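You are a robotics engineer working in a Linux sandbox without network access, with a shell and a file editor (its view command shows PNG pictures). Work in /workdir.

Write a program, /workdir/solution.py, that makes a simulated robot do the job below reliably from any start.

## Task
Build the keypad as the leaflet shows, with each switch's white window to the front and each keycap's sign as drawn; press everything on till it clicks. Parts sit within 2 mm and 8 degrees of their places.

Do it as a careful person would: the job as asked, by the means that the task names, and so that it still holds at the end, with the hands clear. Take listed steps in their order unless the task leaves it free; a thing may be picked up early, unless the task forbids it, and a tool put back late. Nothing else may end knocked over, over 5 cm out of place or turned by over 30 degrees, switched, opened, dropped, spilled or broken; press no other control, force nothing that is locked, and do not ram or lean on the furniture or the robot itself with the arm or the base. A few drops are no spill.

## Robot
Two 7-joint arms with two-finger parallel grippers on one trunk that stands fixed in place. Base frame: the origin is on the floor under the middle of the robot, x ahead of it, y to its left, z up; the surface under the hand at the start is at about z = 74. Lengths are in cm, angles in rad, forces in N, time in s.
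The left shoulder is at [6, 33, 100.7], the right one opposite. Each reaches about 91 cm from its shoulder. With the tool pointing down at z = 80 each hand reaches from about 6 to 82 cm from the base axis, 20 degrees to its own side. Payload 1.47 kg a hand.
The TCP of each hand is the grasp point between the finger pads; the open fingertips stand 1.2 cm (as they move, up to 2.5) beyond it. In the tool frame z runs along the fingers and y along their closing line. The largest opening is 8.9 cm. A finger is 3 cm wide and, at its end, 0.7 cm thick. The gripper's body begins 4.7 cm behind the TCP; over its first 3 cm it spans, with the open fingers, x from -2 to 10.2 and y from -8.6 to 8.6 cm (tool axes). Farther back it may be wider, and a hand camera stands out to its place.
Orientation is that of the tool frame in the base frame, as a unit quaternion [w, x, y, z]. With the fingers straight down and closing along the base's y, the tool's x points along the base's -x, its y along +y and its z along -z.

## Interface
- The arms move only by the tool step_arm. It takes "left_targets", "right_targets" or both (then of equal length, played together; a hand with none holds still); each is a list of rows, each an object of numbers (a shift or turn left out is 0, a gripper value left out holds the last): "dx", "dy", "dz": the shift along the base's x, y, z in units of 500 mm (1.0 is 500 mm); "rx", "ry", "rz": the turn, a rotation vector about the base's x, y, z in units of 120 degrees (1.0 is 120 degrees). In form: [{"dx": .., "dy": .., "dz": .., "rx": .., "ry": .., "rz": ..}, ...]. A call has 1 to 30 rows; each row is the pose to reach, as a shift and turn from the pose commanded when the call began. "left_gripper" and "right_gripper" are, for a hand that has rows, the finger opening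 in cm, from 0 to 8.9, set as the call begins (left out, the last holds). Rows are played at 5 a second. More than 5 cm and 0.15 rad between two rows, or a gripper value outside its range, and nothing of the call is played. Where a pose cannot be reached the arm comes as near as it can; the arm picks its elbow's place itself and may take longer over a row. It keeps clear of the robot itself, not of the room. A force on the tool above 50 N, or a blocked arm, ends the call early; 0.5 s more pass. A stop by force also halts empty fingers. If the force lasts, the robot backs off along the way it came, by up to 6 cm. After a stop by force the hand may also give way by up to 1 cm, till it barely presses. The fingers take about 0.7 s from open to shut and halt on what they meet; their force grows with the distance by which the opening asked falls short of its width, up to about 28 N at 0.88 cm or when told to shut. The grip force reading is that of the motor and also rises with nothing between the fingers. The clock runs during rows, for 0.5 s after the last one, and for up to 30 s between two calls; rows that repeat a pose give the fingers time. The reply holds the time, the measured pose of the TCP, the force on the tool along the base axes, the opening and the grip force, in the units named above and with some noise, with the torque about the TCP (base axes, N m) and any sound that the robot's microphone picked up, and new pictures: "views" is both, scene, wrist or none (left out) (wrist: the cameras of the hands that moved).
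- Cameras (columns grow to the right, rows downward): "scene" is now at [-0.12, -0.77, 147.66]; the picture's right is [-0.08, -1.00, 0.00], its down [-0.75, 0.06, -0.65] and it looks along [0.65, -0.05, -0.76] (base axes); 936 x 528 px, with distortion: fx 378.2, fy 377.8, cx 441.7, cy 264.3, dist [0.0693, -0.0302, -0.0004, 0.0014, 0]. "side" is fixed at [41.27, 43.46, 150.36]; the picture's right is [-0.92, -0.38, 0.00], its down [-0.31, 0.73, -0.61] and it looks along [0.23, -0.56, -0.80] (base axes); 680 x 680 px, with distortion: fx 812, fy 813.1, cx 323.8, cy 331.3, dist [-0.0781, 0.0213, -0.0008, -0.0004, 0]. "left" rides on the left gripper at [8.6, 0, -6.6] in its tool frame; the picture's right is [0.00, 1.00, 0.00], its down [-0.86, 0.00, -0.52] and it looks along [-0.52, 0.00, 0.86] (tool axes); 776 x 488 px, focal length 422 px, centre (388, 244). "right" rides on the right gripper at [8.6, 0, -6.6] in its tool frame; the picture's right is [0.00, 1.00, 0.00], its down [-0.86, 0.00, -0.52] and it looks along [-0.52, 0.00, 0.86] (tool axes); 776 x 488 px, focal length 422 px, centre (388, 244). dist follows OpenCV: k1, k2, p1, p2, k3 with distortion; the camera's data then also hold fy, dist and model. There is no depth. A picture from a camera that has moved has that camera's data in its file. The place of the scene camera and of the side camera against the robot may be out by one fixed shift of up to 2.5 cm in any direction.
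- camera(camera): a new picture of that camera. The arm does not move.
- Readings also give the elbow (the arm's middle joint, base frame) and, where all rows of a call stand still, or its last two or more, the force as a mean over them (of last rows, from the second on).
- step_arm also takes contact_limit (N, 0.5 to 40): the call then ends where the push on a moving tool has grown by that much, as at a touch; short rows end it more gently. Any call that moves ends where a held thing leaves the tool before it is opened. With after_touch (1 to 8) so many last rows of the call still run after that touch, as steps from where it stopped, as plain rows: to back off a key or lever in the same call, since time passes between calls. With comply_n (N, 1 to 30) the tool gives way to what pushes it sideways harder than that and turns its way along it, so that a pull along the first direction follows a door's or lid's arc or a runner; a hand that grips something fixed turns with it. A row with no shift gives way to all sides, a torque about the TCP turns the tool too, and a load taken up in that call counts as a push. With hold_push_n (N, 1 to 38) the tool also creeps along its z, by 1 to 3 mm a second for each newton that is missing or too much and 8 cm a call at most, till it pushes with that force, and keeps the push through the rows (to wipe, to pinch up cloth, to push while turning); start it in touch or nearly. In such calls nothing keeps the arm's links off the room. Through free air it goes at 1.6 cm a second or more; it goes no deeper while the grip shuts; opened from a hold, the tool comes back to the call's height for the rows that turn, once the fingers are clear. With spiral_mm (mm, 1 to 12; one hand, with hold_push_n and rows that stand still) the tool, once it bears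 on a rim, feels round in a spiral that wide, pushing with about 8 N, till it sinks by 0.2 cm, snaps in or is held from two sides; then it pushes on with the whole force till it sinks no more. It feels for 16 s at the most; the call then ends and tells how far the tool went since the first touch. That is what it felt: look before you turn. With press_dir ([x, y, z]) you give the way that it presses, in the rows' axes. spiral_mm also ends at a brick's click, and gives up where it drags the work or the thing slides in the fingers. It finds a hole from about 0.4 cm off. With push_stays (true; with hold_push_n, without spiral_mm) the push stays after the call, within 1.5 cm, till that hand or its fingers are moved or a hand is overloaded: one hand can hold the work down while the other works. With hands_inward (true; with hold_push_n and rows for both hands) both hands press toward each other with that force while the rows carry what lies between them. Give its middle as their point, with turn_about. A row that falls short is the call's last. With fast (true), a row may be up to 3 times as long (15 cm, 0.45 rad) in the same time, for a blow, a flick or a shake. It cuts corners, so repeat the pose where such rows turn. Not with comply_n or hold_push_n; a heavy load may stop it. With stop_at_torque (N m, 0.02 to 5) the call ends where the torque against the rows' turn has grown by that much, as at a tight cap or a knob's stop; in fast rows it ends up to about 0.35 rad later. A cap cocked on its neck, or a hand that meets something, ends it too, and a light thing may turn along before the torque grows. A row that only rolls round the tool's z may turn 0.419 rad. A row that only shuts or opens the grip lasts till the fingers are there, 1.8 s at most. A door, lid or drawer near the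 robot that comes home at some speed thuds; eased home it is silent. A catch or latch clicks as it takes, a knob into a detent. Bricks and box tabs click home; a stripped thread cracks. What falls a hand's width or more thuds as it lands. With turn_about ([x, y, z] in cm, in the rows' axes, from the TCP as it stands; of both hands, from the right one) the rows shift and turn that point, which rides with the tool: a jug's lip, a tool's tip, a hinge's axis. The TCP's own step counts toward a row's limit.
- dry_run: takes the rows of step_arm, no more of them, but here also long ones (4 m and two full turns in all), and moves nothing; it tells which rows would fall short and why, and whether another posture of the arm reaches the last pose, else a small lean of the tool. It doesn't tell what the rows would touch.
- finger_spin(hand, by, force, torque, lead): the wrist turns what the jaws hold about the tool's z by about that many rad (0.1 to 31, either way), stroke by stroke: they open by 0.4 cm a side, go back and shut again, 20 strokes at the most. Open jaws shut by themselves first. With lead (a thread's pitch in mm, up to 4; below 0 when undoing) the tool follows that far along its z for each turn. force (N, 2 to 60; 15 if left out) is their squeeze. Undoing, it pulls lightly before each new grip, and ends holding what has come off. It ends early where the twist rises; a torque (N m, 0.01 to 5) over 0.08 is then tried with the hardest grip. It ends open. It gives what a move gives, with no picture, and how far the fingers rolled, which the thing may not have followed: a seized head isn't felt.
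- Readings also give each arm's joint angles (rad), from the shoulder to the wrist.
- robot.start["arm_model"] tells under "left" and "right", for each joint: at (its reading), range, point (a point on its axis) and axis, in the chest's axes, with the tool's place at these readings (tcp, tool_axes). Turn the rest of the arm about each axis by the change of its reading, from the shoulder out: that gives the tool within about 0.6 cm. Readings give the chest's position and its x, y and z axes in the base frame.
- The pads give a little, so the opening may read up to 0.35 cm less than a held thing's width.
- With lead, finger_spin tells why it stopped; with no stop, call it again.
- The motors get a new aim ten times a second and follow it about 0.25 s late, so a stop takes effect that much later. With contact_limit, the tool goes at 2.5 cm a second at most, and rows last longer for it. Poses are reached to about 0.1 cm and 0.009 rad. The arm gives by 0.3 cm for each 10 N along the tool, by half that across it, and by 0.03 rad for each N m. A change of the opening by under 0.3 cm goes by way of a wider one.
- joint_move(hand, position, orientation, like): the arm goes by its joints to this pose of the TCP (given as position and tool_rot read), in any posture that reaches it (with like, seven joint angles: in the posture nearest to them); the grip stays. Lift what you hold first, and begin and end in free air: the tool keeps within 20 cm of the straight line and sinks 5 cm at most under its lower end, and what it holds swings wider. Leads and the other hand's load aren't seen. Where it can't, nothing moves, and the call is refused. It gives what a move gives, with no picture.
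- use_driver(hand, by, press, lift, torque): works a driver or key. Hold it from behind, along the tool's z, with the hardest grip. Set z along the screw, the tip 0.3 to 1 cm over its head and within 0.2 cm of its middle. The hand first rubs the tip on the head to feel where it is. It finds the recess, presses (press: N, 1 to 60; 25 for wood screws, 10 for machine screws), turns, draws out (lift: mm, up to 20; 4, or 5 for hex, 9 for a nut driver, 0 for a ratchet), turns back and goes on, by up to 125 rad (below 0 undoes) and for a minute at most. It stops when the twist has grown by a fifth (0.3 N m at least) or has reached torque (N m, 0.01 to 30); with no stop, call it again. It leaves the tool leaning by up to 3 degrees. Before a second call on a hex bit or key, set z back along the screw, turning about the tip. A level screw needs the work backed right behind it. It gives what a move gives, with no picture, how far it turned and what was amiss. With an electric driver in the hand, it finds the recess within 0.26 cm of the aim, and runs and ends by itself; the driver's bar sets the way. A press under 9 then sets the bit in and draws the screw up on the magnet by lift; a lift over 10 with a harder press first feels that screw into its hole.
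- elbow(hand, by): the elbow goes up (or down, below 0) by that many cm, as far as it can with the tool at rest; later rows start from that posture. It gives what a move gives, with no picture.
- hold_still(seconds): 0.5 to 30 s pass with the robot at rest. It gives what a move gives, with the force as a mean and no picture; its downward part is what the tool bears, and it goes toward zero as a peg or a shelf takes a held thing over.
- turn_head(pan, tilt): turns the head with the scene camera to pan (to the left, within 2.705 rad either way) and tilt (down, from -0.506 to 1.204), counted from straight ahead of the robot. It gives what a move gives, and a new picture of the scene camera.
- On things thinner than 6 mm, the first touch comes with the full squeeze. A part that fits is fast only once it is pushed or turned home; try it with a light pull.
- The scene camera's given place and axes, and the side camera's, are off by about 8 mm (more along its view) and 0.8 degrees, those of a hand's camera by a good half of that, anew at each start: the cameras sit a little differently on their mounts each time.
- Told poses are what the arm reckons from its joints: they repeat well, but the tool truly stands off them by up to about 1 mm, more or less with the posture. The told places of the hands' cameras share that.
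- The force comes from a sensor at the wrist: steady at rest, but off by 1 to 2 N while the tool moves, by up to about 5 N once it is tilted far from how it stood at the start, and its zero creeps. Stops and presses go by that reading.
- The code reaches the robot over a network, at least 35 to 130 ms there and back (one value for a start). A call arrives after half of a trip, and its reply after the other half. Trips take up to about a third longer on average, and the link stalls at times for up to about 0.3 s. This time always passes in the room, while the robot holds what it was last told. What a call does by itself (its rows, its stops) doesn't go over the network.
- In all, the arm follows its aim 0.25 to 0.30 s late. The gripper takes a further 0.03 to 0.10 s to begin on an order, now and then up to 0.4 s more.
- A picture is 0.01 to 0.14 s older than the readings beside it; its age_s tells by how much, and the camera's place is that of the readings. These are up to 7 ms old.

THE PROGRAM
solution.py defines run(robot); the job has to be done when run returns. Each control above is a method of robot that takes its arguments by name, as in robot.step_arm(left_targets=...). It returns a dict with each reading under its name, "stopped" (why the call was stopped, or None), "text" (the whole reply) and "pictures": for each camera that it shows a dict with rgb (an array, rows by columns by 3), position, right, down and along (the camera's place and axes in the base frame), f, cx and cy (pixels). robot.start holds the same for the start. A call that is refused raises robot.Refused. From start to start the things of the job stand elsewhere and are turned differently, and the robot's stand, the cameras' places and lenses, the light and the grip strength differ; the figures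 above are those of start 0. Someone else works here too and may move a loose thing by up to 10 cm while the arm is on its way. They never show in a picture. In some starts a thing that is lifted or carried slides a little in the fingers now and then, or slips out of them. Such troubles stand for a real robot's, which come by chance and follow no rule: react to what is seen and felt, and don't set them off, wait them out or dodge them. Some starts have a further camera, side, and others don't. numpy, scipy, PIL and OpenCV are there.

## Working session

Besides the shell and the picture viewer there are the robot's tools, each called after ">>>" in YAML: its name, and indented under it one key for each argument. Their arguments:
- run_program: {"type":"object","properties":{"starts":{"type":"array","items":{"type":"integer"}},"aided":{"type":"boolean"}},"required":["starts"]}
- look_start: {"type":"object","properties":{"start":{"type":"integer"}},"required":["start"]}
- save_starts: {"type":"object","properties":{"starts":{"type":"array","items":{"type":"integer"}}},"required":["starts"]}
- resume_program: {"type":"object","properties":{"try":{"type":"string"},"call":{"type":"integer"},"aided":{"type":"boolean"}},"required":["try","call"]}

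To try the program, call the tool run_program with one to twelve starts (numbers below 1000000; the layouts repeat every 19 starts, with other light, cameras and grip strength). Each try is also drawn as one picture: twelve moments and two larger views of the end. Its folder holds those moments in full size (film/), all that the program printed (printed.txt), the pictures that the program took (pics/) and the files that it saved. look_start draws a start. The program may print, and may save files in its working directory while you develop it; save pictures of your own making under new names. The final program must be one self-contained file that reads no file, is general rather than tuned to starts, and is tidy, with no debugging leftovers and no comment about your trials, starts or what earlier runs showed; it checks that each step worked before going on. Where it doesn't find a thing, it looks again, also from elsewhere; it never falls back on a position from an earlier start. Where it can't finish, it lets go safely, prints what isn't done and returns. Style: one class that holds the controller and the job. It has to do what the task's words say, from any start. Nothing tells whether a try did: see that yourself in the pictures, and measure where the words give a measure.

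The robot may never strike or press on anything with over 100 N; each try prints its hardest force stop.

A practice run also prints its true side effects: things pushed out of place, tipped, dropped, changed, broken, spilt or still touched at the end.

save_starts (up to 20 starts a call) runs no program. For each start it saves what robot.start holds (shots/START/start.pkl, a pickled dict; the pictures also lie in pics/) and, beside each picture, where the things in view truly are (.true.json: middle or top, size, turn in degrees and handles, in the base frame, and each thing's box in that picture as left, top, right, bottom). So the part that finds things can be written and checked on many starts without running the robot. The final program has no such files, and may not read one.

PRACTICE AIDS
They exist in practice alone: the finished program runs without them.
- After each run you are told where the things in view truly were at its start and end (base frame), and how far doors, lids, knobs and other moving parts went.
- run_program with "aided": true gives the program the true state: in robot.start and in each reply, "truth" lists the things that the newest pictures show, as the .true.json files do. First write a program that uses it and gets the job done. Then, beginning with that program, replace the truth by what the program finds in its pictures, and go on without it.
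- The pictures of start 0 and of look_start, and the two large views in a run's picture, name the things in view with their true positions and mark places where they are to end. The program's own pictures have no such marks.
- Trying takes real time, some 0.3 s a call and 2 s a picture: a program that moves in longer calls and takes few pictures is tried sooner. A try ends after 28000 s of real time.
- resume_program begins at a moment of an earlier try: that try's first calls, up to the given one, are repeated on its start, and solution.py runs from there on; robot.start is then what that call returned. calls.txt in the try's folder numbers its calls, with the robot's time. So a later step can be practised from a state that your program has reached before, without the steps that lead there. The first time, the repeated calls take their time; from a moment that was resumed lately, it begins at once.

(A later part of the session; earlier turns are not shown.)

>>> run_program:
  starts: [46,47,48,49,50,51,52,53,55,56,57,58]

```text
start 46: the program ran to its end; ended at 543 s after 415 calls; force stops 0; side effects: none; picture: runs/019_start46/film.png
truly, at the start (base frame, cm): key switch middle [61.7, 18.5, 75.8], turned -90.0 degrees; key switch middle [61.7, 15.3, 75.8], turned 0.0 degrees; key switch middle [61.7, 12.1, 75.8], turned -90.0 degrees; key switch middle [61.7, 8.9, 75.8], turned -90.0 degrees; key switch middle [55.7, 18.5, 75.8], turned -180.0 degrees; key switch middle [55.7, 15.3, 75.8], turned -90.0 degrees; key switch middle [55.7, 12.1, 75.8], turned 0.0 degrees; key switch middle [55.7, 8.9, 75.8], turned -90.0 degrees; blue screen middle [68.4, -13.5, 75.3], turned 87.0 degrees; blue keycap middle [57.7, -23.2, 75.2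], turned -86.0 degrees; green keycap middle [52.7, -23.2, 75.2], turned -98.0 degrees; purple keycap middle [62.7, -19.0, 75.2], turned -10.0 degrees; red keycap middle [52.7, -14.8, 75.2], turned -80.0 degrees; white keycap middle [57.7, -14.8, 75.2], turned -95.0 degrees; yellow keycap middle [61.3, -12.9, 75.2], turned -19.0 degrees; orange keycap middle [52.7, -19.0, 75.2], turned -83.0 degrees
truly, at the end (base frame, cm): key switch middle [59.9, -0.2, 76.5], turned -90.0 degrees; key switch middle [59.9, 1.9, 76.5], turned -90.0 degrees; key switch middle [59.9, -2.3, 76.5], turned -90.0 degrees; key switch middle [59.9, -4.4, 76.5], turned -90.0 degrees; key switch middle [55.9, -4.4, 76.5], turned -91.0 degrees; key switch middle [55.9, -0.2, 76.5], turned -90.0 degrees; key switch middle [55.9, 1.9, 76.5], turned -90.0 degrees; key switch middle [55.9, -2.3, 76.5], turned -90.0 degrees; blue screen middle [63.8, -1.3, 76.6], turned -90.0 degrees; blue keycap middle [59.9, 1.9, 77.5], turned -90.0 degrees; green keycap middle [59.9, -0.2, 77.5], turned -90.0 degrees; purple keycap middle [59.9, -2.3, 77.5], turned -90.0 degrees; red keycap middle [59.9, -4.4, 77.5], turned -90.0 degrees; white keycap middle [55.9, 1.9, 77.5], turned -90.0 degrees; yellow keycap middle [55.9, -0.2, 77.5], turned -90.0 degrees; orange keycap middle [55.9, -2.3, 77.5], turned -90.0 degrees
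The keypad is built.

start 47: the program ran to its end; ended at 580 s after 417 calls; force stops 0; side effects: none; picture: runs/019_start47/film.png
truly, at the start (base frame, cm): key switch middle [66.7, 18.5, 75.8], turned -90.0 degrees; key switch middle [66.7, 15.3, 75.8], turned 0.0 degrees; key switch middle [66.7, 12.1, 75.8], turned -90.0 degrees; key switch middle [66.7, 8.9, 75.8], turned -90.0 degrees; key switch middle [60.7, 18.5, 75.8], turned -180.0 degrees; key switch middle [60.7, 15.3, 75.8], turned -90.0 degrees; key switch middle [60.7, 12.1, 75.8], turned 0.0 degrees; key switch middle [60.7, 8.9, 75.8], turned -90.0 degrees; blue screen middle [73.1, -17.0, 75.3], turned 19.0 degrees; blue keycap middle [62.7, -23.2, 75.2], turned -86.0 degrees; green keycap middle [56.9, -24.9, 75.2], turned 153.0 degrees; purple keycap middle [67.7, -19.0, 75.2], turned -10.0 degrees; red keycap middle [57.7, -14.8, 75.2], turned -80.0 degrees; white keycap middle [62.7, -14.8, 75.2], turned -95.0 degrees; yellow keycap middle [67.7, -14.8, 75.2], turned -174.0 degrees; orange keycap middle [57.7, -19.0, 75.2], turned -83.0 degrees
truly, at the end (base frame, cm): key switch middle [64.9, -0.2, 76.5], turned -90.0 degrees; key switch middle [64.9, 1.9, 76.5], turned -90.0 degrees; key switch middle [60.9, -2.3, 76.5], turned -90.0 degrees; key switch middle [64.9, -4.4, 76.5], turned -90.0 degrees; key switch middle [60.9, -4.4, 76.5], turned -91.0 degrees; key switch middle [60.9, -0.2, 76.5], turned -90.0 degrees; key switch middle [60.9, 1.9, 76.5], turned -90.0 degrees; key switch middle [64.9, -2.3, 76.5], turned -90.0 degrees; blue screen middle [68.8, -1.3, 76.6], turned -90.0 degrees; blue keycap middle [64.9, 1.9, 77.5], turned -90.0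 degrees; green keycap middle [64.9, -0.2, 77.5], turned -90.0 degrees; purple keycap middle [64.9, -2.3, 77.5], turned -90.0 degrees; red keycap middle [64.9, -4.4, 77.5], turned -90.0 degrees; white keycap middle [60.9, 1.9, 77.5], turned -90.0 degrees; yellow keycap middle [60.9, -0.2, 77.5], turned -91.0 degrees; orange keycap middle [60.9, -2.3, 77.5], turned -90.0 degrees
The keypad is built.

start 48: the program ran to its end; ended at 519 s after 393 calls; force stops 0; side effects: none; picture: runs/019_start48/film.png
truly, at the start (base frame, cm): key switch middle [66.7, 18.5, 75.8], turned -90.0 degrees; key switch middle [66.7, 15.3, 75.8], turned 0.0 degrees; key switch middle [66.7, 12.1, 75.8], turned -90.0 degrees; key switch middle [66.7, 8.9, 75.8], turned -90.0 degrees; key switch middle [60.7, 18.5, 75.8], turned -180.0 degrees; key switch middle [60.7, 15.3, 75.8], turned -90.0 degrees; key switch middle [60.7, 12.1, 75.8], turned 0.0 degrees; key switch middle [60.7, 8.9, 75.8], turned -90.0 degrees; blue screen middle [67.9, 26.2, 75.0], turned -61.0 degrees; blue keycap middle [62.7, -23.2, 75.2], turned -86.0 degrees; green keycap middle [58.9, -22.3, 75.2], turned -96.0 degrees; purple keycap middle [67.7, -19.0, 75.2], turned -10.0 degrees; red keycap middle [59.4, -14.2, 75.2], turned 139.0 degrees; white keycap middle [63.7, -13.1, 75.2], turned 29.0 degrees; yellow keycap middle [67.7, -14.8, 75.2], turned -174.0 degrees; orange keycap middle [57.7, -19.0, 75.2], turned -83.0 degrees
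truly, at the end (base frame, cm): key switch middle [64.9, -0.3, 76.5], turned -90.0 degrees; key switch middle [64.9, 1.8, 76.5], turned -90.0 degrees; key switch middle [60.9, -0.3, 76.5], turned -90.0 degrees; key switch middle [64.9, -2.4, 76.5], turned -90.0 degrees; key switch middle [60.9, -4.5, 76.5], turned -90.0 degrees; key switch middle [60.9, -2.4, 76.5], turned -90.0 degrees; key switch middle [60.9, 1.8, 76.5], turned -90.0 degrees; key switch middle [64.9, -4.5, 76.5], turned -90.0 degrees; blue screen middle [68.8, -1.3, 76.6], turned -90.0 degrees; blue keycap middle [64.9, 1.8, 77.5], turned -90.0 degrees; green keycap middle [64.9, -0.3, 77.5], turned -90.0 degrees; purple keycap middle [64.9, -2.4, 77.5], turned -90.0 degrees; red keycap middle [64.9, -4.5, 77.5], turned -90.0 degrees; white keycap middle [60.9, 1.8, 77.5], turned -90.0 degrees; yellow keycap middle [60.9, -0.3, 77.5], turned -91.0 degrees; orange keycap middle [60.9, -2.4, 77.5], turned -90.0 degrees
The keypad is built.

start 49: the program ran to its end; ended at 577 s after 413 calls; force stops 0; side effects: none; picture: runs/019_start49/film.png
truly, at the start (base frame, cm): key switch middle [71.7, 13.5, 75.8], turned -90.0 degrees; key switch middle [71.7, 10.3, 75.8], turned 0.0 degrees; key switch middle [71.7, 7.1, 75.8], turned -90.0 degrees; key switch middle [71.7, 3.9, 75.8], turned -90.0 degrees; key switch middle [65.7, 13.5, 75.8], turned -180.0 degrees; key switch middle [65.7, 10.3, 75.8], turned -90.0 degrees; key switch middle [65.7, 7.1, 75.8], turned 0.0 degrees; key switch middle [65.7, 3.9, 75.8], turned -90.0 degrees; blue screen middle [74.8, 19.4, 75.6], turned -34.0 degrees; blue keycap middle [67.7, -28.2, 75.2], turned -86.0 degrees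; green keycap middle [63.3, -29.7, 75.2], turned 62.0 degrees; purple keycap middle [72.7, -24.0, 75.2], turned -10.0 degrees; red keycap middle [62.7, -19.8, 75.2], turned -80.0 degrees; white keycap middle [67.7, -19.8, 75.2], turned -95.0 degrees; yellow keycap middle [72.7, -19.8, 75.2], turned -174.0 degrees; orange keycap middle [63.6, -24.3, 75.2], turned -23.0 degrees
truly, at the end (base frame, cm): key switch middle [65.7, -5.2, 76.5], turned -89.0 degrees; key switch middle [65.7, -3.1, 76.5], turned -90.0 degrees; key switch middle [65.8, -7.3, 76.5], turned -89.0 degrees; key switch middle [65.8, -9.4, 76.5], turned -89.0 degrees; key switch middle [69.8, -9.4, 76.5], turned -90.0 degrees; key switch middle [69.8, -7.3, 76.5], turned -89.0 degrees; key switch middle [69.7, -5.2, 76.5], turned -90.0 degrees; key switch middle [69.7, -3.1, 76.5], turned -90.0 degrees; blue screen middle [73.6, -6.2, 76.6], turned -90.0 degrees; blue keycap middle [69.7, -3.1, 77.5], turned -89.0 degrees; green keycap middle [69.7, -5.2, 77.5], turned -90.0 degrees; purple keycap middle [69.8, -7.3, 77.5], turned -90.0 degrees; red keycap middle [69.8, -9.4, 77.5], turned -90.0 degrees; white keycap middle [65.7, -3.1, 77.5], turned -90.0 degrees; yellow keycap middle [65.7, -5.2, 77.5], turned -89.0 degrees; orange keycap middle [65.8, -7.3, 77.5], turned -89.0 degrees
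The keypad is built.

start 50: the program ran to its end; ended at 602 s after 426 calls; force stops 0; side effects: none; picture: runs/019_start50/film.png
truly, at the start (base frame, cm): key switch middle [71.7, 23.5, 75.8], turned -90.0 degrees; key switch middle [71.7, 20.3, 75.8], turned 0.0 degrees; key switch middle [71.7, 17.1, 75.8], turned -90.0 degrees; key switch middle [71.7, 13.9, 75.8], turned -90.0 degrees; key switch middle [65.7, 23.5, 75.8], turned -180.0 degrees; key switch middle [65.7, 20.3, 75.8], turned -90.0 degrees; key switch middle [65.7, 17.1, 75.8], turned 0.0 degrees; key switch middle [65.7, 13.9, 75.8], turned -90.0 degrees; blue screen middle [63.9, 28.5, 75.4], turned 144.0 degrees; blue keycap middle [67.7, -18.2, 75.2], turned -86.0 degrees; green keycap middle [62.7, -18.2, 75.2], turned -98.0 degrees; purple keycap middle [72.7, -14.0, 75.2], turned -10.0 degrees; red keycap middle [62.7, -9.8, 75.2], turned -80.0 degrees; white keycap middle [67.7, -9.8, 75.2], turned -95.0 degrees; yellow keycap middle [72.7, -9.8, 75.2], turned -174.0 degrees; orange keycap middle [62.7, -14.0, 75.2], turned -83.0 degrees
truly, at the end (base frame, cm): key switch middle [69.9, 2.6, 76.5], turned -90.0 degrees; key switch middle [65.9, 4.8, 76.5], turned -90.0 degrees; key switch middle [69.9, 6.8, 76.5], turned -90.0 degrees; key switch middle [69.9, 4.7, 76.5], turned -90.0 degrees; key switch middle [65.9, 0.6, 76.5], turned -90.0 degrees; key switch middle [65.9, 6.9, 76.5], turned -90.0 degrees; key switch middle [65.9, 2.7, 76.5], turned -90.0 degrees; key switch middle [69.9, 0.5, 76.5], turned -90.0 degrees; blue screen middle [73.8, 3.7, 76.6], turned -90.0 degrees; blue keycap middle [69.9, 6.8, 77.5], turned -90.0 degrees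; green keycap middle [69.9, 4.7, 77.5], turned -90.0 degrees; purple keycap middle [69.9, 2.6, 77.5], turned -90.0 degrees; red keycap middle [69.9, 0.5, 77.5], turned -90.0 degrees; white keycap middle [65.9, 6.9, 77.5], turned -90.0 degrees; yellow keycap middle [65.9, 4.8, 77.5], turned -90.0 degrees; orange keycap middle [65.9, 2.7, 77.5], turned -90.0 degrees
The keypad is built.

start 51: the program ran to its end; ended at 632 s after 460 calls; force stops 0; side effects: none; picture: runs/019_start51/film.png
truly, at the start (base frame, cm): key switch middle [61.7, 18.5, 75.8], turned -90.0 degrees; key switch middle [61.7, 15.3, 75.8], turned 0.0 degrees; key switch middle [61.7, 12.1, 75.8], turned -90.0 degrees; key switch middle [61.7, 8.9, 75.8], turned -90.0 degrees; key switch middle [55.7, 18.5, 75.8], turned -180.0 degrees; key switch middle [55.7, 15.3, 75.8], turned -90.0 degrees; key switch middle [55.7, 12.1, 75.8], turned 0.0 degrees; key switch middle [55.7, 8.9, 75.8], turned -90.0 degrees; blue screen middle [73.6, 4.4, 75.3], turned 19.0 degrees; blue keycap middle [57.7, -23.2, 75.2], turned -86.0 degrees; green keycap middle [52.7, -23.2, 75.2], turned -98.0 degrees; purple keycap middle [61.2, -19.1, 75.2], turned 170.0 degrees; red keycap middle [53.7, -13.0, 75.2], turned -176.0 degrees; white keycap middle [57.7, -14.8, 75.2], turned -95.0 degrees; yellow keycap middle [62.7, -14.8, 75.2], turned -174.0 degrees; orange keycap middle [52.7, -19.0, 75.2], turned -83.0 degrees
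truly, at the end (base frame, cm): key switch middle [59.9, -0.3, 76.5], turned -89.0 degrees; key switch middle [59.9, 1.8, 76.5], turned -91.0 degrees; key switch middle [59.9, -4.5, 76.5], turned -90.0 degrees; key switch middle [55.9, -0.3, 76.5], turned -89.0 degrees; key switch middle [55.9, -4.5, 76.5], turned -90.0 degrees; key switch middle [59.9, -2.4, 76.5], turned -90.0 degrees; key switch middle [55.9, 1.8, 76.5], turned -90.0 degrees; key switch middle [55.9, -2.4, 76.5], turned -90.0 degrees; blue screen middle [63.8, -1.3, 76.6], turned -90.0 degrees; blue keycap middle [59.9, 1.8, 77.5], turned -89.0 degrees; green keycap middle [59.9, -0.3, 77.5], turned -90.0 degrees; purple keycap middle [59.9, -2.4, 77.5], turned -90.0 degrees; red keycap middle [59.9, -4.5, 77.5], turned -90.0 degrees; white keycap middle [55.9, 1.8, 77.5], turned -90.0 degrees; yellow keycap middle [55.9, -0.3, 77.5], turned -90.0 degrees; orange keycap middle [55.9, -2.4, 77.5], turned -90.0 degrees
the place for the purple keycap is not where it was; looking again
The keypad is built.

start 52: the program ran to its end; ended at 660 s after 478 calls; force stops 0; side effects: none; picture: runs/019_start52/film.png
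truly, at the start (base frame, cm): key switch middle [61.7, 18.5, 75.8], turned -90.0 degrees; key switch middle [61.7, 15.3, 75.8], turned 0.0 degrees; key switch middle [61.7, 12.1, 75.8], turned -90.0 degrees; key switch middle [61.7, 8.9, 75.8], turned -90.0 degrees; key switch middle [55.7, 18.5, 75.8], turned -180.0 degrees; key switch middle [55.7, 15.3, 75.8], turned -90.0 degrees; key switch middle [55.7, 12.1, 75.8], turned 0.0 degrees; key switch middle [55.7, 8.9, 75.8], turned -90.0 degrees; blue screen middle [45.6, -3.1, 74.8], turned -13.0 degrees; blue keycap middle [57.7, -23.2, 75.2], turned -86.0 degrees; green keycap middle [52.7, -23.2, 75.2], turned -98.0 degrees; purple keycap middle [62.7, -19.0, 75.2], turned -10.0 degrees; red keycap middle [50.8, -13.9, 75.2], turned -175.0 degrees; white keycap middle [56.8, -14.5, 75.2], turned -38.0 degrees; yellow keycap middle [62.7, -14.8, 75.2], turned -174.0 degrees; orange keycap middle [52.7, -19.0, 75.2], turned -83.0 degrees
truly, at the end (base frame, cm): key switch middle [55.9, -0.2, 76.5], turned -90.0 degrees; key switch middle [55.9, -4.4, 76.5], turned -90.0 degrees; key switch middle [59.9, -0.3, 76.5], turned -90.0 degrees; key switch middle [59.9, -2.4, 76.5], turned -90.0 degrees; key switch middle [55.9, -2.3, 76.5], turned -90.0 degrees; key switch middle [59.9, -4.5, 76.5], turned -90.0 degrees; key switch middle [55.9, 1.9, 76.5], turned -90.0 degrees; key switch middle [59.9, 1.8, 76.5], turned -90.0 degrees; blue screen middle [63.8, -1.3, 76.6], turned -90.0 degrees; blue keycap middle [59.9, 1.8, 77.5], turned -90.0 degrees; green keycap middle [59.9, -0.3, 77.5], turned -90.0 degrees; purple keycap middle [59.9, -2.4, 77.5], turned -90.0 degrees; red keycap middle [59.9,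 -4.5, 77.5], turned -90.0 degrees; white keycap middle [55.9, 1.9, 77.5], turned -90.0 degrees; yellow keycap middle [55.9, -0.2, 77.5], turned -90.0 degrees; orange keycap middle [55.9, -2.3, 77.5], turned -91.0 degrees
the part slipped out of the fingers; looking again
The keypad is built.

start 53: the program ran to its end; ended at 539 s after 406 calls; force stops 0; side effects: none; picture: runs/019_start53/film.png
truly, at the start (base frame, cm): key switch middle [61.7, 18.5, 75.8], turned -90.0 degrees; key switch middle [61.7, 15.3, 75.8], turned 0.0 degrees; key switch middle [61.7, 12.1, 75.8], turned -90.0 degrees; key switch middle [61.7, 8.9, 75.8], turned -90.0 degrees; key switch middle [55.7, 18.5, 75.8], turned -180.0 degrees; key switch middle [55.7, 15.3, 75.8], turned -90.0 degrees; key switch middle [55.7, 12.1, 75.8], turned 0.0 degrees; key switch middle [55.7, 8.9, 75.8], turned -90.0 degrees; blue screen middle [48.1, 16.9, 75.3], turned 65.0 degrees; blue keycap middle [57.7, -23.2, 75.2], turned -86.0 degrees; green keycap middle [52.7, -23.2, 75.2], turned -98.0 degrees; purple keycap middle [62.7, -19.0, 75.2], turned -10.0 degrees; red keycap middle [52.7, -14.8, 75.2], turned -80.0 degrees; white keycap middle [57.7, -14.8, 75.2], turned -95.0 degrees; yellow keycap middle [64.7, -13.3, 75.2], turned -54.0 degrees; orange keycap middle [52.7, -19.0, 75.2], turned -83.0 degrees
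truly, at the end (base frame, cm): key switch middle [59.9, -2.3, 76.5], turned -91.0 degrees; key switch middle [55.9, -2.3, 76.5], turned -90.0 degrees; key switch middle [59.9, -4.4, 76.5], turned -91.0 degrees; key switch middle [55.9, -0.2, 76.5], turned -90.0 degrees; key switch middle [55.9, -4.4, 76.5], turned -90.0 degrees; key switch middle [59.9, -0.2, 76.5], turned -90.0 degrees; key switch middle [59.9, 1.9, 76.5], turned -90.0 degrees; key switch middle [55.9, 1.9, 76.5], turned -90.0 degrees; blue screen middle [63.8, -1.3, 76.6], turned -90.0 degrees; blue keycap middle [59.9, 1.9, 77.5], turned -90.0 degrees; green keycap middle [59.9, -0.2, 77.5], turned -91.0 degrees; purple keycap middle [59.9, -2.3, 77.5], turned -90.0 degrees; red keycap middle [59.9, -4.4, 77.5], turned -90.0 degrees; white keycap middle [55.9, 1.9, 77.5], turned -91.0 degrees; yellow keycap middle [55.9, -0.2, 77.5], turned -90.0 degrees; orange keycap middle [55.9, -2.3, 77.5], turned -91.0 degrees
a finger met something beside the knob; looking again
The keypad is built.

start 55: the program ran to its end; ended at 490 s after 392 calls; force stops 0; side effects: none; picture: runs/019_start55/film.png
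truly, at the start (base frame, cm): key switch middle [61.7, 18.5, 75.8], turned -90.0 degrees; key switch middle [61.7, 15.3, 75.8], turned 0.0 degrees; key switch middle [61.7, 12.1, 75.8], turned -90.0 degrees; key switch middle [61.7, 8.9, 75.8], turned -90.0 degrees; key switch middle [55.7, 18.5, 75.8], turned -180.0 degrees; key switch middle [55.7, 15.3, 75.8], turned -90.0 degrees; key switch middle [55.7, 12.1, 75.8], turned 0.0 degrees; key switch middle [55.7, 8.9, 75.8], turned -90.0 degrees; blue screen middle [66.9, 11.8, 75.3], turned -81.0 degrees; blue keycap middle [57.7, -23.2, 75.2], turned -86.0 degrees; green keycap middle [52.7, -23.2, 75.2], turned -98.0 degrees; purple keycap middle [62.7, -19.0, 75.2], turned -10.0 degrees; red keycap middle [52.7, -14.8, 75.2], turned -80.0 degrees; white keycap middle [56.7, -13.4, 75.2], turned -160.0 degrees; yellow keycap middle [62.7, -14.8, 75.2], turned -174.0 degrees; orange keycap middle [52.7, -19.0, 75.2], turned -83.0 degrees
truly, at the end (base frame, cm): key switch middle [59.8, -0.3, 76.5], turned -90.0 degrees; key switch middle [55.8, -2.4, 76.5], turned -89.0 degrees; key switch middle [55.8, -0.3, 76.5], turned -89.0 degrees; key switch middle [59.8, -4.5, 76.5], turned -90.0 degrees; key switch middle [59.8, -2.4, 76.5], turned -89.0 degrees; key switch middle [59.8, 1.8, 76.5], turned -90.0 degrees; key switch middle [55.8, 1.8, 76.5], turned -90.0 degrees; blue screen middle [63.7, -1.3, 76.6], turned -90.0 degrees; blue keycap middle [59.8, 1.8, 77.5], turned -90.0 degrees; green keycap middle [59.8, -0.3, 77.5], turned -90.0 degrees; purple keycap middle [59.8, -2.4, 77.5], turned -90.0 degrees; red keycap middle [59.8, -4.5, 77.5], turned -89.0 degrees; white keycap middle [55.8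, 1.8, 77.5], turned -89.0 degrees; yellow keycap middle [55.8, -0.3, 77.5], turned -89.0 degrees; orange keycap middle [55.8, -2.4, 77.5], turned -89.0 degrees; pink keycap middle [55.8, -4.5, 77.5], turned -90.0 degrees
The keypad is built.

start 56: the program ran to its end; ended at 530 s after 402 calls; force stops 0; side effects: none; picture: runs/019_start56/film.png
truly, at the start (base frame, cm): key switch middle [61.7, 8.5, 75.8], turned -90.0 degrees; key switch middle [61.7, 5.3, 75.8], turned 0.0 degrees; key switch middle [61.7, 2.1, 75.8], turned -90.0 degrees; key switch middle [61.7, -1.1, 75.8], turned -90.0 degrees; key switch middle [55.7, 8.5, 75.8], turned -180.0 degrees; key switch middle [55.7, 5.3, 75.8], turned -90.0 degrees; key switch middle [55.7, 2.1, 75.8], turned 0.0 degrees; key switch middle [55.7, -1.1, 75.8], turned -90.0 degrees; blue screen middle [70.4, -1.8, 75.3], turned -110.0 degrees; blue keycap middle [57.7, -33.2, 75.2], turned -86.0 degrees; green keycap middle [51.6, -33.2, 75.2], turned -178.0 degrees; purple keycap middle [62.7, -29.0, 75.2], turned -10.0 degrees; red keycap middle [51.5, -24.1, 75.2], turned 123.0 degrees; white keycap middle [57.7, -24.8, 75.2], turned -95.0 degrees; yellow keycap middle [62.7, -24.8, 75.2], turned -174.0 degrees; orange keycap middle [51.1, -29.5, 75.2], turned 58.0 degrees
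truly, at the end (base frame, cm): key switch middle [59.7, -14.5, 76.5], turned -89.0 degrees; key switch middle [55.6, -8.2, 76.5], turned -90.0 degrees; key switch middle [59.6, -12.4, 76.5], turned -89.0 degrees; key switch middle [59.6, -10.3, 76.5], turned -89.0 degrees; key switch middle [55.6, -10.3, 76.5], turned -89.0 degrees; key switch middle [55.6, -12.4, 76.5], turned -90.0 degrees; key switch middle [55.7, -14.5, 76.5], turned -90.0 degrees; key switch middle [59.6, -8.2, 76.5], turned -89.0 degrees; blue screen middle [63.5, -11.3, 76.6], turned -89.0 degrees; blue keycap middle [59.6, -8.2, 77.5], turned -89.0 degrees; green keycap middle [59.6, -10.3, 77.5], turned -89.0 degrees; purple keycap middle [59.6, -12.4, 77.5], turned -89.0 degrees; red keycap middle [59.7, -14.5, 77.5], turned -90.0 degrees; white keycap middle [55.6, -8.2, 77.5], turned -89.0 degrees; yellow keycap middle [55.6, -10.3, 77.5], turned -89.0 degrees; orange keycap middle [55.6, -12.4, 77.5], turned -89.0 degrees
The keypad is built.

start 57: the program ran to its end; ended at 511 s after 397 calls; force stops 0; side effects: none; picture: runs/019_start57/film.png
truly, at the start (base frame, cm): key switch middle [66.7, 13.5, 75.8], turned -90.0 degrees; key switch middle [66.7, 10.3, 75.8], turned 0.0 degrees; key switch middle [66.7, 7.1, 75.8], turned -90.0 degrees; key switch middle [66.7, 3.9, 75.8], turned -90.0 degrees; key switch middle [60.7, 13.5, 75.8], turned -180.0 degrees; key switch middle [60.7, 10.3, 75.8], turned -90.0 degrees; key switch middle [60.7, 7.1, 75.8], turned 0.0 degrees; key switch middle [60.7, 3.9, 75.8], turned -90.0 degrees; blue screen middle [57.3, 19.5, 75.7], turned -52.0 degrees; blue keycap middle [62.7, -28.2, 75.2], turned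 -86.0 degrees; green keycap middle [57.7, -28.2, 75.2], turned -98.0 degrees; purple keycap middle [67.7, -24.0, 75.2], turned -10.0 degrees; red keycap middle [59.3, -18.8, 75.2], turned -12.0 degrees; white keycap middle [62.7, -19.8, 75.2], turned -95.0 degrees; yellow keycap middle [67.2, -17.9, 75.2], turned 4.0 degrees; orange keycap middle [57.7, -24.0, 75.2], turned -83.0 degrees
truly, at the end (base frame, cm): key switch middle [60.9, -3.1, 76.5], turned -90.0 degrees; key switch middle [64.9, -3.2, 76.5], turned -90.0 degrees; key switch middle [60.9, -5.2, 76.5], turned -90.0 degrees; key switch middle [60.9, -7.3, 76.5], turned -90.0 degrees; key switch middle [60.9, -9.4, 76.5], turned -90.0 degrees; key switch middle [64.9, -7.4, 76.5], turned -90.0 degrees; key switch middle [64.9, -9.5, 76.5], turned -90.0 degrees; key switch middle [64.9, -5.3, 76.5], turned -90.0 degrees; blue screen middle [68.8, -6.3, 76.6], turned -90.0 degrees; blue keycap middle [64.9, -3.2, 77.5], turned -90.0 degrees; green keycap middle [64.9, -5.3, 77.5], turned -90.0 degrees; purple keycap middle [64.9, -7.4, 77.5], turned -91.0 degrees; red keycap middle [64.9, -9.5, 77.5], turned -90.0 degrees; white keycap middle [60.9, -3.1, 77.5], turned -90.0 degrees; yellow keycap middle [60.9, -5.2, 77.5], turned -90.0 degrees; orange keycap middle [60.9, -7.3, 77.5], turned -90.0 degrees
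The keypad is built.

start 58: the program ran to its end; ended at 582 s after 434 calls; force stops 0; side effects: none; picture: runs/019_start58/film.png
truly, at the start (base frame, cm): key switch middle [61.7, 23.5, 75.8], turned -90.0 degrees; key switch middle [61.7, 20.3, 75.8], turned 0.0 degrees; key switch middle [61.7, 17.1, 75.8], turned -90.0 degrees; key switch middle [61.7, 13.9, 75.8], turned -90.0 degrees; key switch middle [55.7, 23.5, 75.8], turned -180.0 degrees; key switch middle [55.7, 20.3, 75.8], turned -90.0 degrees; key switch middle [55.7, 17.1, 75.8], turned 0.0 degrees; key switch middle [55.7, 13.9, 75.8], turned -90.0 degrees; blue screen middle [70.4, 6.8, 75.3], turned 104.0 degrees; blue keycap middle [57.7, -18.2, 75.2], turned -86.0 degrees; green keycap middle [54.3, -20.1, 75.2], turned -79.0 degrees; purple keycap middle [62.7, -14.0, 75.2], turned -10.0 degrees; red keycap middle [52.7, -9.8, 75.2], turned -80.0 degrees; white keycap middle [57.7, -9.8, 75.2], turned -95.0 degrees; yellow keycap middle [62.7, -9.8, 75.2], turned -174.0 degrees; orange keycap middle [52.7, -14.0, 75.2], turned -83.0 degrees
truly, at the end (base frame, cm): key switch middle [59.9, 6.8, 76.5], turned -90.0 degrees; key switch middle [55.9, 6.8, 76.5], turned -90.0 degrees; key switch middle [59.9, 4.7, 76.5], turned -90.0 degrees; key switch middle [55.9, 4.7, 76.5], turned -90.0 degrees; key switch middle [55.9, 0.5, 76.5], turned -90.0 degrees; key switch middle [59.9, 2.6, 76.5], turned -90.0 degrees; key switch middle [55.9, 2.6, 76.5], turned -90.0 degrees; key switch middle [59.9, 0.5, 76.5], turned -90.0 degrees; blue screen middle [63.8, 3.6, 76.6], turned -90.0 degrees; blue keycap middle [59.9, 6.8, 77.5], turned -90.0 degrees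; green keycap middle [59.9, 4.7, 77.5], turned -90.0 degrees; purple keycap middle [59.9, 2.6, 77.5], turned -90.0 degrees; red keycap middle [59.9, 0.5, 77.5], turned -90.0 degrees; white keycap middle [55.9, 6.8, 77.5], turned -91.0 degrees; yellow keycap middle [55.9, 4.7, 77.5], turned -90.0 degrees; orange keycap middle [55.9, 2.6, 77.5], turned -90.0 degrees
The keypad is built.
```

```bash
cd /workdir && for s in 51 53; do echo "=== $s"; grep -v "stops so far" runs/019_start$s/log.txt | grep -B14 -A22 "TROUBLE"; done
```

```text
=== 51
 240  334.5       press [0.04 -0.04 0.36 0.002 0.001 0.003] [-0.20 0.10 -0.50] 
 241  335.3       press [-0.00 -0.02 0.09 0.002 0.001 0.002] [-0.60 0.30 -0.60] 
 242  336.1       press [-0.02 -0.02 -0.06 0.002 0.001 0.002] [-1.10 0.30 0.20] 
 243  336.9       NOTE heard: snap
 243  336.9       press [-0.07 0.01 -0.19 0.004 0.005 0.002] [-5.30 2.70 3.80] CLICK
 244  337.7       eased [-0.06 0.02 -0.19 0.005 0.004 0.002] [-4.30 2.20 4.10] [0.00 0.00 0.00]
 245  339.1       let go [-0.08 0.03 -0.19 0.004 -0.000 0.003] [-0.10 0.60 0.00] 2.52
 246  340.3 ==== seat 10 cpu 56.09
 246  340.3 plan purple keycap right cost 1.16 from [61.16 -19.18 74.70] 0.04 to [60.00 -2.33 77.13] 0.00 leans 0.04 0.00 own 0.87
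 250  349.5    seen 0.92 [0.01 -0.05 -0.01 -0.001 0.000 -0.014]
 252  352.0       settle [-0.07 0.04 -0.04 -0.003 -0.002 0.004]
 253  353.0    gripped 1.76 [0.10 0.30 0.80] [-0.09 0.05 -0.02 -0.003 -0.002 0.004]
 257  359.4    in hand 0.93 [-0.03 -0.00 -0.01 0.004 0.010 -0.001] w 1.76
 257  359.4    follow body [-0.09 0.17 -0.16 -0.000 -0.000 -0.001] 0.38
 257  359.4 TROUBLE the place for the purple keycap is not where it was
 260  364.6    follow body [-0.19 -0.17 -0.25 -0.000 0.000 -0.001] 0.80
 260  364.6    follow tray [-0.09 -0.19 -0.16 -0.000 0.000 0.001] 0.86
 260  364.6    follow tray [-0.20 -0.28 -0.04 -0.000 0.000 0.001] 0.90
 262  366.0    follow body [0.04 0.05 0.03 -0.000 0.000 -0.001] 0.79
 262  366.0    follow tray [0.08 0.10 -0.02 0.000 0.000 -0.001] 0.87
 262  366.0    follow tray [0.12 0.12 -0.01 -0.000 0.000 -0.002] 0.94
 265  370.4    in hand 1.00 [-0.02 -0.00 0.01 0.003 -0.002 -0.001] w 1.76
 266  371.5       press [0.02 -0.05 0.86 0.004 0.001 -0.005] [0.00 0.10 0.00] 
 267  372.3       press [0.04 -0.05 0.62 0.004 0.001 -0.005] [0.00 0.10 -0.20] 
 268  373.1       press [0.02 0.05 0.37 0.004 0.001 -0.005] [-0.10 0.10 -0.10] 
 269  373.9       press [0.02 -0.00 0.13 0.004 0.001 -0.005] [0.20 0.00 -0.10] 
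 270  374.7       press [0.01 0.04 0.00 -0.004 0.002 0.004] [-0.90 0.50 2.00] 
 271  375.5       press [-0.00 0.03 0.00 -0.004 -0.002 0.004] [-0.60 0.90 5.30] 
 272  376.3       eased [-0.00 0.01 0.00 -0.001 -0.001 0.004] [-0.70 0.30 3.10] [-0.11 0.00 -0.25]
 273  377.3       let go [-0.02 -0.00 -0.13 -0.001 -0.001 0.004] [0.00 -0.10 0.20] 2.52
 280  388.4    follow body [-0.03 -0.04 0.06 0.001 0.001 -0.002] 0.72
 280  388.4    examined purple keycap 0.92 3 [51.46 -13.51 75.21] was [51.40 -13.50 75.23] tilt 0.72
 280  388.4 plan purple keycap left cost 1.41 from [51.46 -13.52 74.68] 0.72 to [59.83 -2.50 76.97] 0.00 leans 0.72 0.00 own 1.03
 284  407.4    seen 0.89 [-0.00 0.16 0.01 -0.001 0.000 0.019]
 286  411.4       settle [-0.02 -0.01 0.10 -0.007 -0.004 0.002]
 287  412.2       settle [-0.00 -0.02 -0.02 0.003 -0.006 -0.006]
 288  413.2    gripped 1.76 [-0.30 0.60 -0.10] [0.01 -0.01 -0.03 0.003 -0.006 -0.006]
=== 53
 338  440.0    follow body [0.02 0.05 0.05 -0.000 0.000 -0.003] 0.74
 339  441.1       press [0.04 0.03 0.82 -0.002 0.003 0.003] [-0.10 -0.10 -0.10] 
 340  442.0       press [0.03 0.01 0.56 -0.002 0.003 0.003] [0.10 0.00 -0.10] 
 341  442.8       press [0.02 -0.00 0.36 -0.002 0.003 0.003] [0.00 -0.10 -0.10] 
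 342  443.6       press [0.03 -0.01 0.16 0.007 0.001 -0.006] [-0.40 -0.30 -0.10] 
 343  444.5       NOTE heard: snap
 343  444.5       press [-0.02 -0.02 -0.08 -0.004 0.001 0.003] [-1.60 -0.80 1.30] CLICK
 344  445.3       eased [-0.02 -0.02 -0.09 -0.004 0.004 0.000] [-2.50 -0.80 1.20] [0.00 0.00 0.00]
 345  446.6       let go [-0.02 -0.02 -0.08 -0.004 0.004 0.000] [-0.50 0.50 0.00] 2.52
 346  447.8 ==== seat 17 cpu 49.83
 346  447.8 plan knob right cost 0.51 from [69.56 -27.79 74.62] 0.05 to [59.90 -7.76 76.67] 0.00 leans 0.05 0.00 own 0.42
 348  453.2    seen 0.60 [0.01 0.04 0.01 0.002 0.002 -0.000]
 350  456.2       NOTE stopped in row 4 (right hand): the force on the tool changed by as much as was asked; the commanded pose now lies on the row's line, as far along as the tool got
 350  456.2       settle [-0.04 0.02 0.19 0.001 0.002 -0.005]
 350  456.2 TROUBLE a finger met something beside the knob
 353  460.1    follow body [-0.01 -0.01 0.03 -0.000 0.000 0.000] 0.85
 353  460.1    follow tray [0.04 -0.17 -0.01 0.000 0.000 -0.001] 0.84
 353  460.1    follow tray [-0.06 -0.12 -0.01 0.000 0.000 -0.000] 0.96
 361  472.3    examined knob 0.74 3 [69.42 -27.70 75.53] was [69.57 -27.75 75.36] tilt 2.38
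 361  472.3 plan knob right cost 0.42 from [69.41 -27.67 74.79] 2.38 to [59.89 -7.77 76.70] 0.00 leans 2.38 0.00 own 0.26
 364  488.7    seen 0.62 [0.03 -0.02 -0.00 0.000 -0.001 0.000]
 366  491.3       settle [0.03 -0.06 0.02 0.001 -0.001 0.001]
 367  492.3    gripped 2.16 [-0.50 0.50 0.20] [0.04 -0.08 0.02 0.001 -0.001 -0.004]
 371  497.5    in hand 0.65 [0.01 0.01 0.04 0.012 -0.020 0.001] w 2.16
 371  497.5    follow body [-0.03 0.03 -0.01 0.000 -0.000 0.000] 0.87
 372  498.7       press [-0.04 -0.05 1.45 0.000 -0.005 0.005] [-0.20 0.10 -0.20] 
 373  499.5       press [-0.04 0.03 1.16 -0.000 -0.002 -0.003] [-0.10 0.00 -0.30] 
 374  500.4       press [-0.06 0.01 0.92 -0.000 -0.002 -0.003] [-0.20 -0.10 0.00] 
 375  501.2       press [0.02 0.02 0.71 0.000 0.005 0.005] [0.90 -0.20 -0.70] 
 376  502.0       press [0.01 -0.01 0.42 -0.001 0.006 0.005] [0.10 -0.20 -0.10] 
 377  502.9       press [0.00 -0.02 0.16 -0.000 -0.002 -0.003] [-0.10 0.00 0.00] 
 378  503.7       press [0.02 0.01 0.02 0.000 -0.005 -0.003] [-0.30 -0.10 1.50] 
 379  504.6       NOTE heard: snap
 379  504.6       press [0.00 -0.01 -0.06 -0.000 -0.002 -0.005] [0.10 -0.50 3.80] CLICK
 380  505.4       eased [0.00 -0.01 -0.07 0.000 -0.005 -0.005] [2.70 0.50 1.50] [0.00 0.02 -0.17]
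 381  506.5       let go [-0.07 -0.01 -0.14 0.000 -0.005 -0.005] [-0.30 0.40 0.10] 3.00
 382  507.7 ==== seat 18 cpu 63.65
```

```bash
cd /workdir && python t_press.py 019; grep -H "NOTE" runs/019_*/log.txt | grep -v "heard: snap$" | grep -v "stops so far" | cut -c1-220 | head -40; grep -c replan runs/019_*/log.txt
```

```text
500 sd [0.39 0.43 0.03 0.04 0.03] [0.35 0.38 0.03 0.03 0.03] slope [np.float64(0.17), np.float64(0.05), np.float64(0.34), np.float64(0.22), np.float64(0.32)]
step 0 [0.45 0.47 1.83 0.03 0.04 0.03]
step 1 [0.35 0.39 1.83 0.03 0.03 0.03]
step 2 [0.33 0.38 1.84 0.03 0.03 0.03]
step 3 [0.29 0.31 2.11 0.03 0.03 0.03]
switch 96 clicked 96
  end above [-0.1  -0.07 -0.01  0.05  0.09] force [-1.9   0.9   4.35  6.48  7.8 ]
  touch above [-0.08 -0.04  0.1   0.29  0.35] lateral [0.01 0.04 0.06 0.08 0.14]
screen 13 clicked 12
  end above [-0.04 -0.03  0.02  0.09  0.11] force [1.   1.6  3.2  5.34 6.  ]
  touch above [-0.03 -0.01  0.13  0.63  0.65] lateral [0.02 0.03 0.06 0.08 0.09]
  NO 019_start56 193 right [-0.   -0.02  0.71  0.   -0.01  0.  ] [-2.4  0.1 11.4]
cap 96 clicked 96
  end above [-0.22 -0.18 -0.06  0.04  0.09] force [-1.1   0.75  3.    5.08  5.9 ]
  touch above [-0.19 -0.11 -0.01  0.15  0.2 ] lateral [0.01 0.04 0.06 0.08 0.09]
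knob 24 clicked 24
  end above [-0.18 -0.17 -0.08 -0.01  0.12] force [-0.8  -0.5   3.9   5.34  5.5 ]
  touch above [-0.18 -0.04  0.82  0.96  0.96] lateral [0.02 0.05 0.08 0.13 0.16]
runs/019_start47/log.txt: 396  549.3       NOTE left hand out of reach, approached as far as the arm can: row 5 (row 5: joint 1 at its end (1 is at the shoulder); short by 1.6 cm and 0.052 rad)
runs/019_start47/log.txt: 397  550.1       NOTE left hand out of reach, approached as far as the arm can: row 1 (row 1: joint 1 at its end (1 is at the shoulder); short by 1.5 cm and 0.0 rad)
runs/019_start49/log.txt: 162  228.2       NOTE stopped in row 4 (left hand): the force on the tool changed by as much as was asked; the commanded pose now lies on the row's line, as far along as the tool got
runs/019_start50/log.txt: 274  410.7       NOTE right hand out of reach, approached as far as the arm can: row 10 (row 10: joint 1 at its end (1 is at the shoulder); short by 0.8 cm and 0.0 rad)
runs/019_start50/log.txt: 275  411.5       NOTE right hand out of reach, approached as far as the arm can: row 1 (row 1: joint 1 at its end (1 is at the shoulder); short by 0.6 cm and 0.0 rad)
runs/019_start52/log.txt:  37   70.1       NOTE stopped in row 3 (left hand): the held thing left the tool; the commanded pose is now the measured one
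runs/019_start52/log.txt: 273  421.5       NOTE left hand out of reach, approached as far as the arm can: row 13 (row 13: joint 1 at its end (1 is at the shoulder); short by 1.8 cm and 0.14 rad)
runs/019_start52/log.txt: 274  422.5       NOTE left hand out of reach, approached as far as the arm can: row 1 (row 1: joint 1 at its end (1 is at the shoulder); short by 1.7 cm and 0.0 rad)
runs/019_start53/log.txt: 350  456.2       NOTE stopped in row 4 (right hand): the force on the tool changed by as much as was asked; the commanded pose now lies on the row's line, as far along as the tool got
runs/019_start56/log.txt: 235  323.1       NOTE stopped in row 4 (right hand): the force on the tool changed by as much as was asked; the commanded pose now lies on the row's line, as far along as the tool got
runs/019_start58/log.txt: 386  525.1       NOTE left hand out of reach, approached as far as the arm can: row 10 (row 10: joint 1 at its end (1 is at the shoulder); short by 1.4 cm and 0.07 rad)
runs/019_start58/log.txt: 387  526.1       NOTE left hand out of reach, approached as far as the arm can: row 2 (row 2: joint 1 at its end (1 is at the shoulder); short by 2.6 cm and 0.0 rad)
runs/019_start46/log.txt:0
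runs/019_start47/log.txt:0
runs/019_start48/log.txt:0
runs/019_start49/log.txt:0
runs/019_start50/log.txt:0
runs/019_start51/log.txt:0
runs/019_start52/log.txt:0
runs/019_start53/log.txt:0
runs/019_start55/log.txt:0
runs/019_start56/log.txt:0
runs/019_start57/log.txt:0
runs/019_start58/log.txt:0
```

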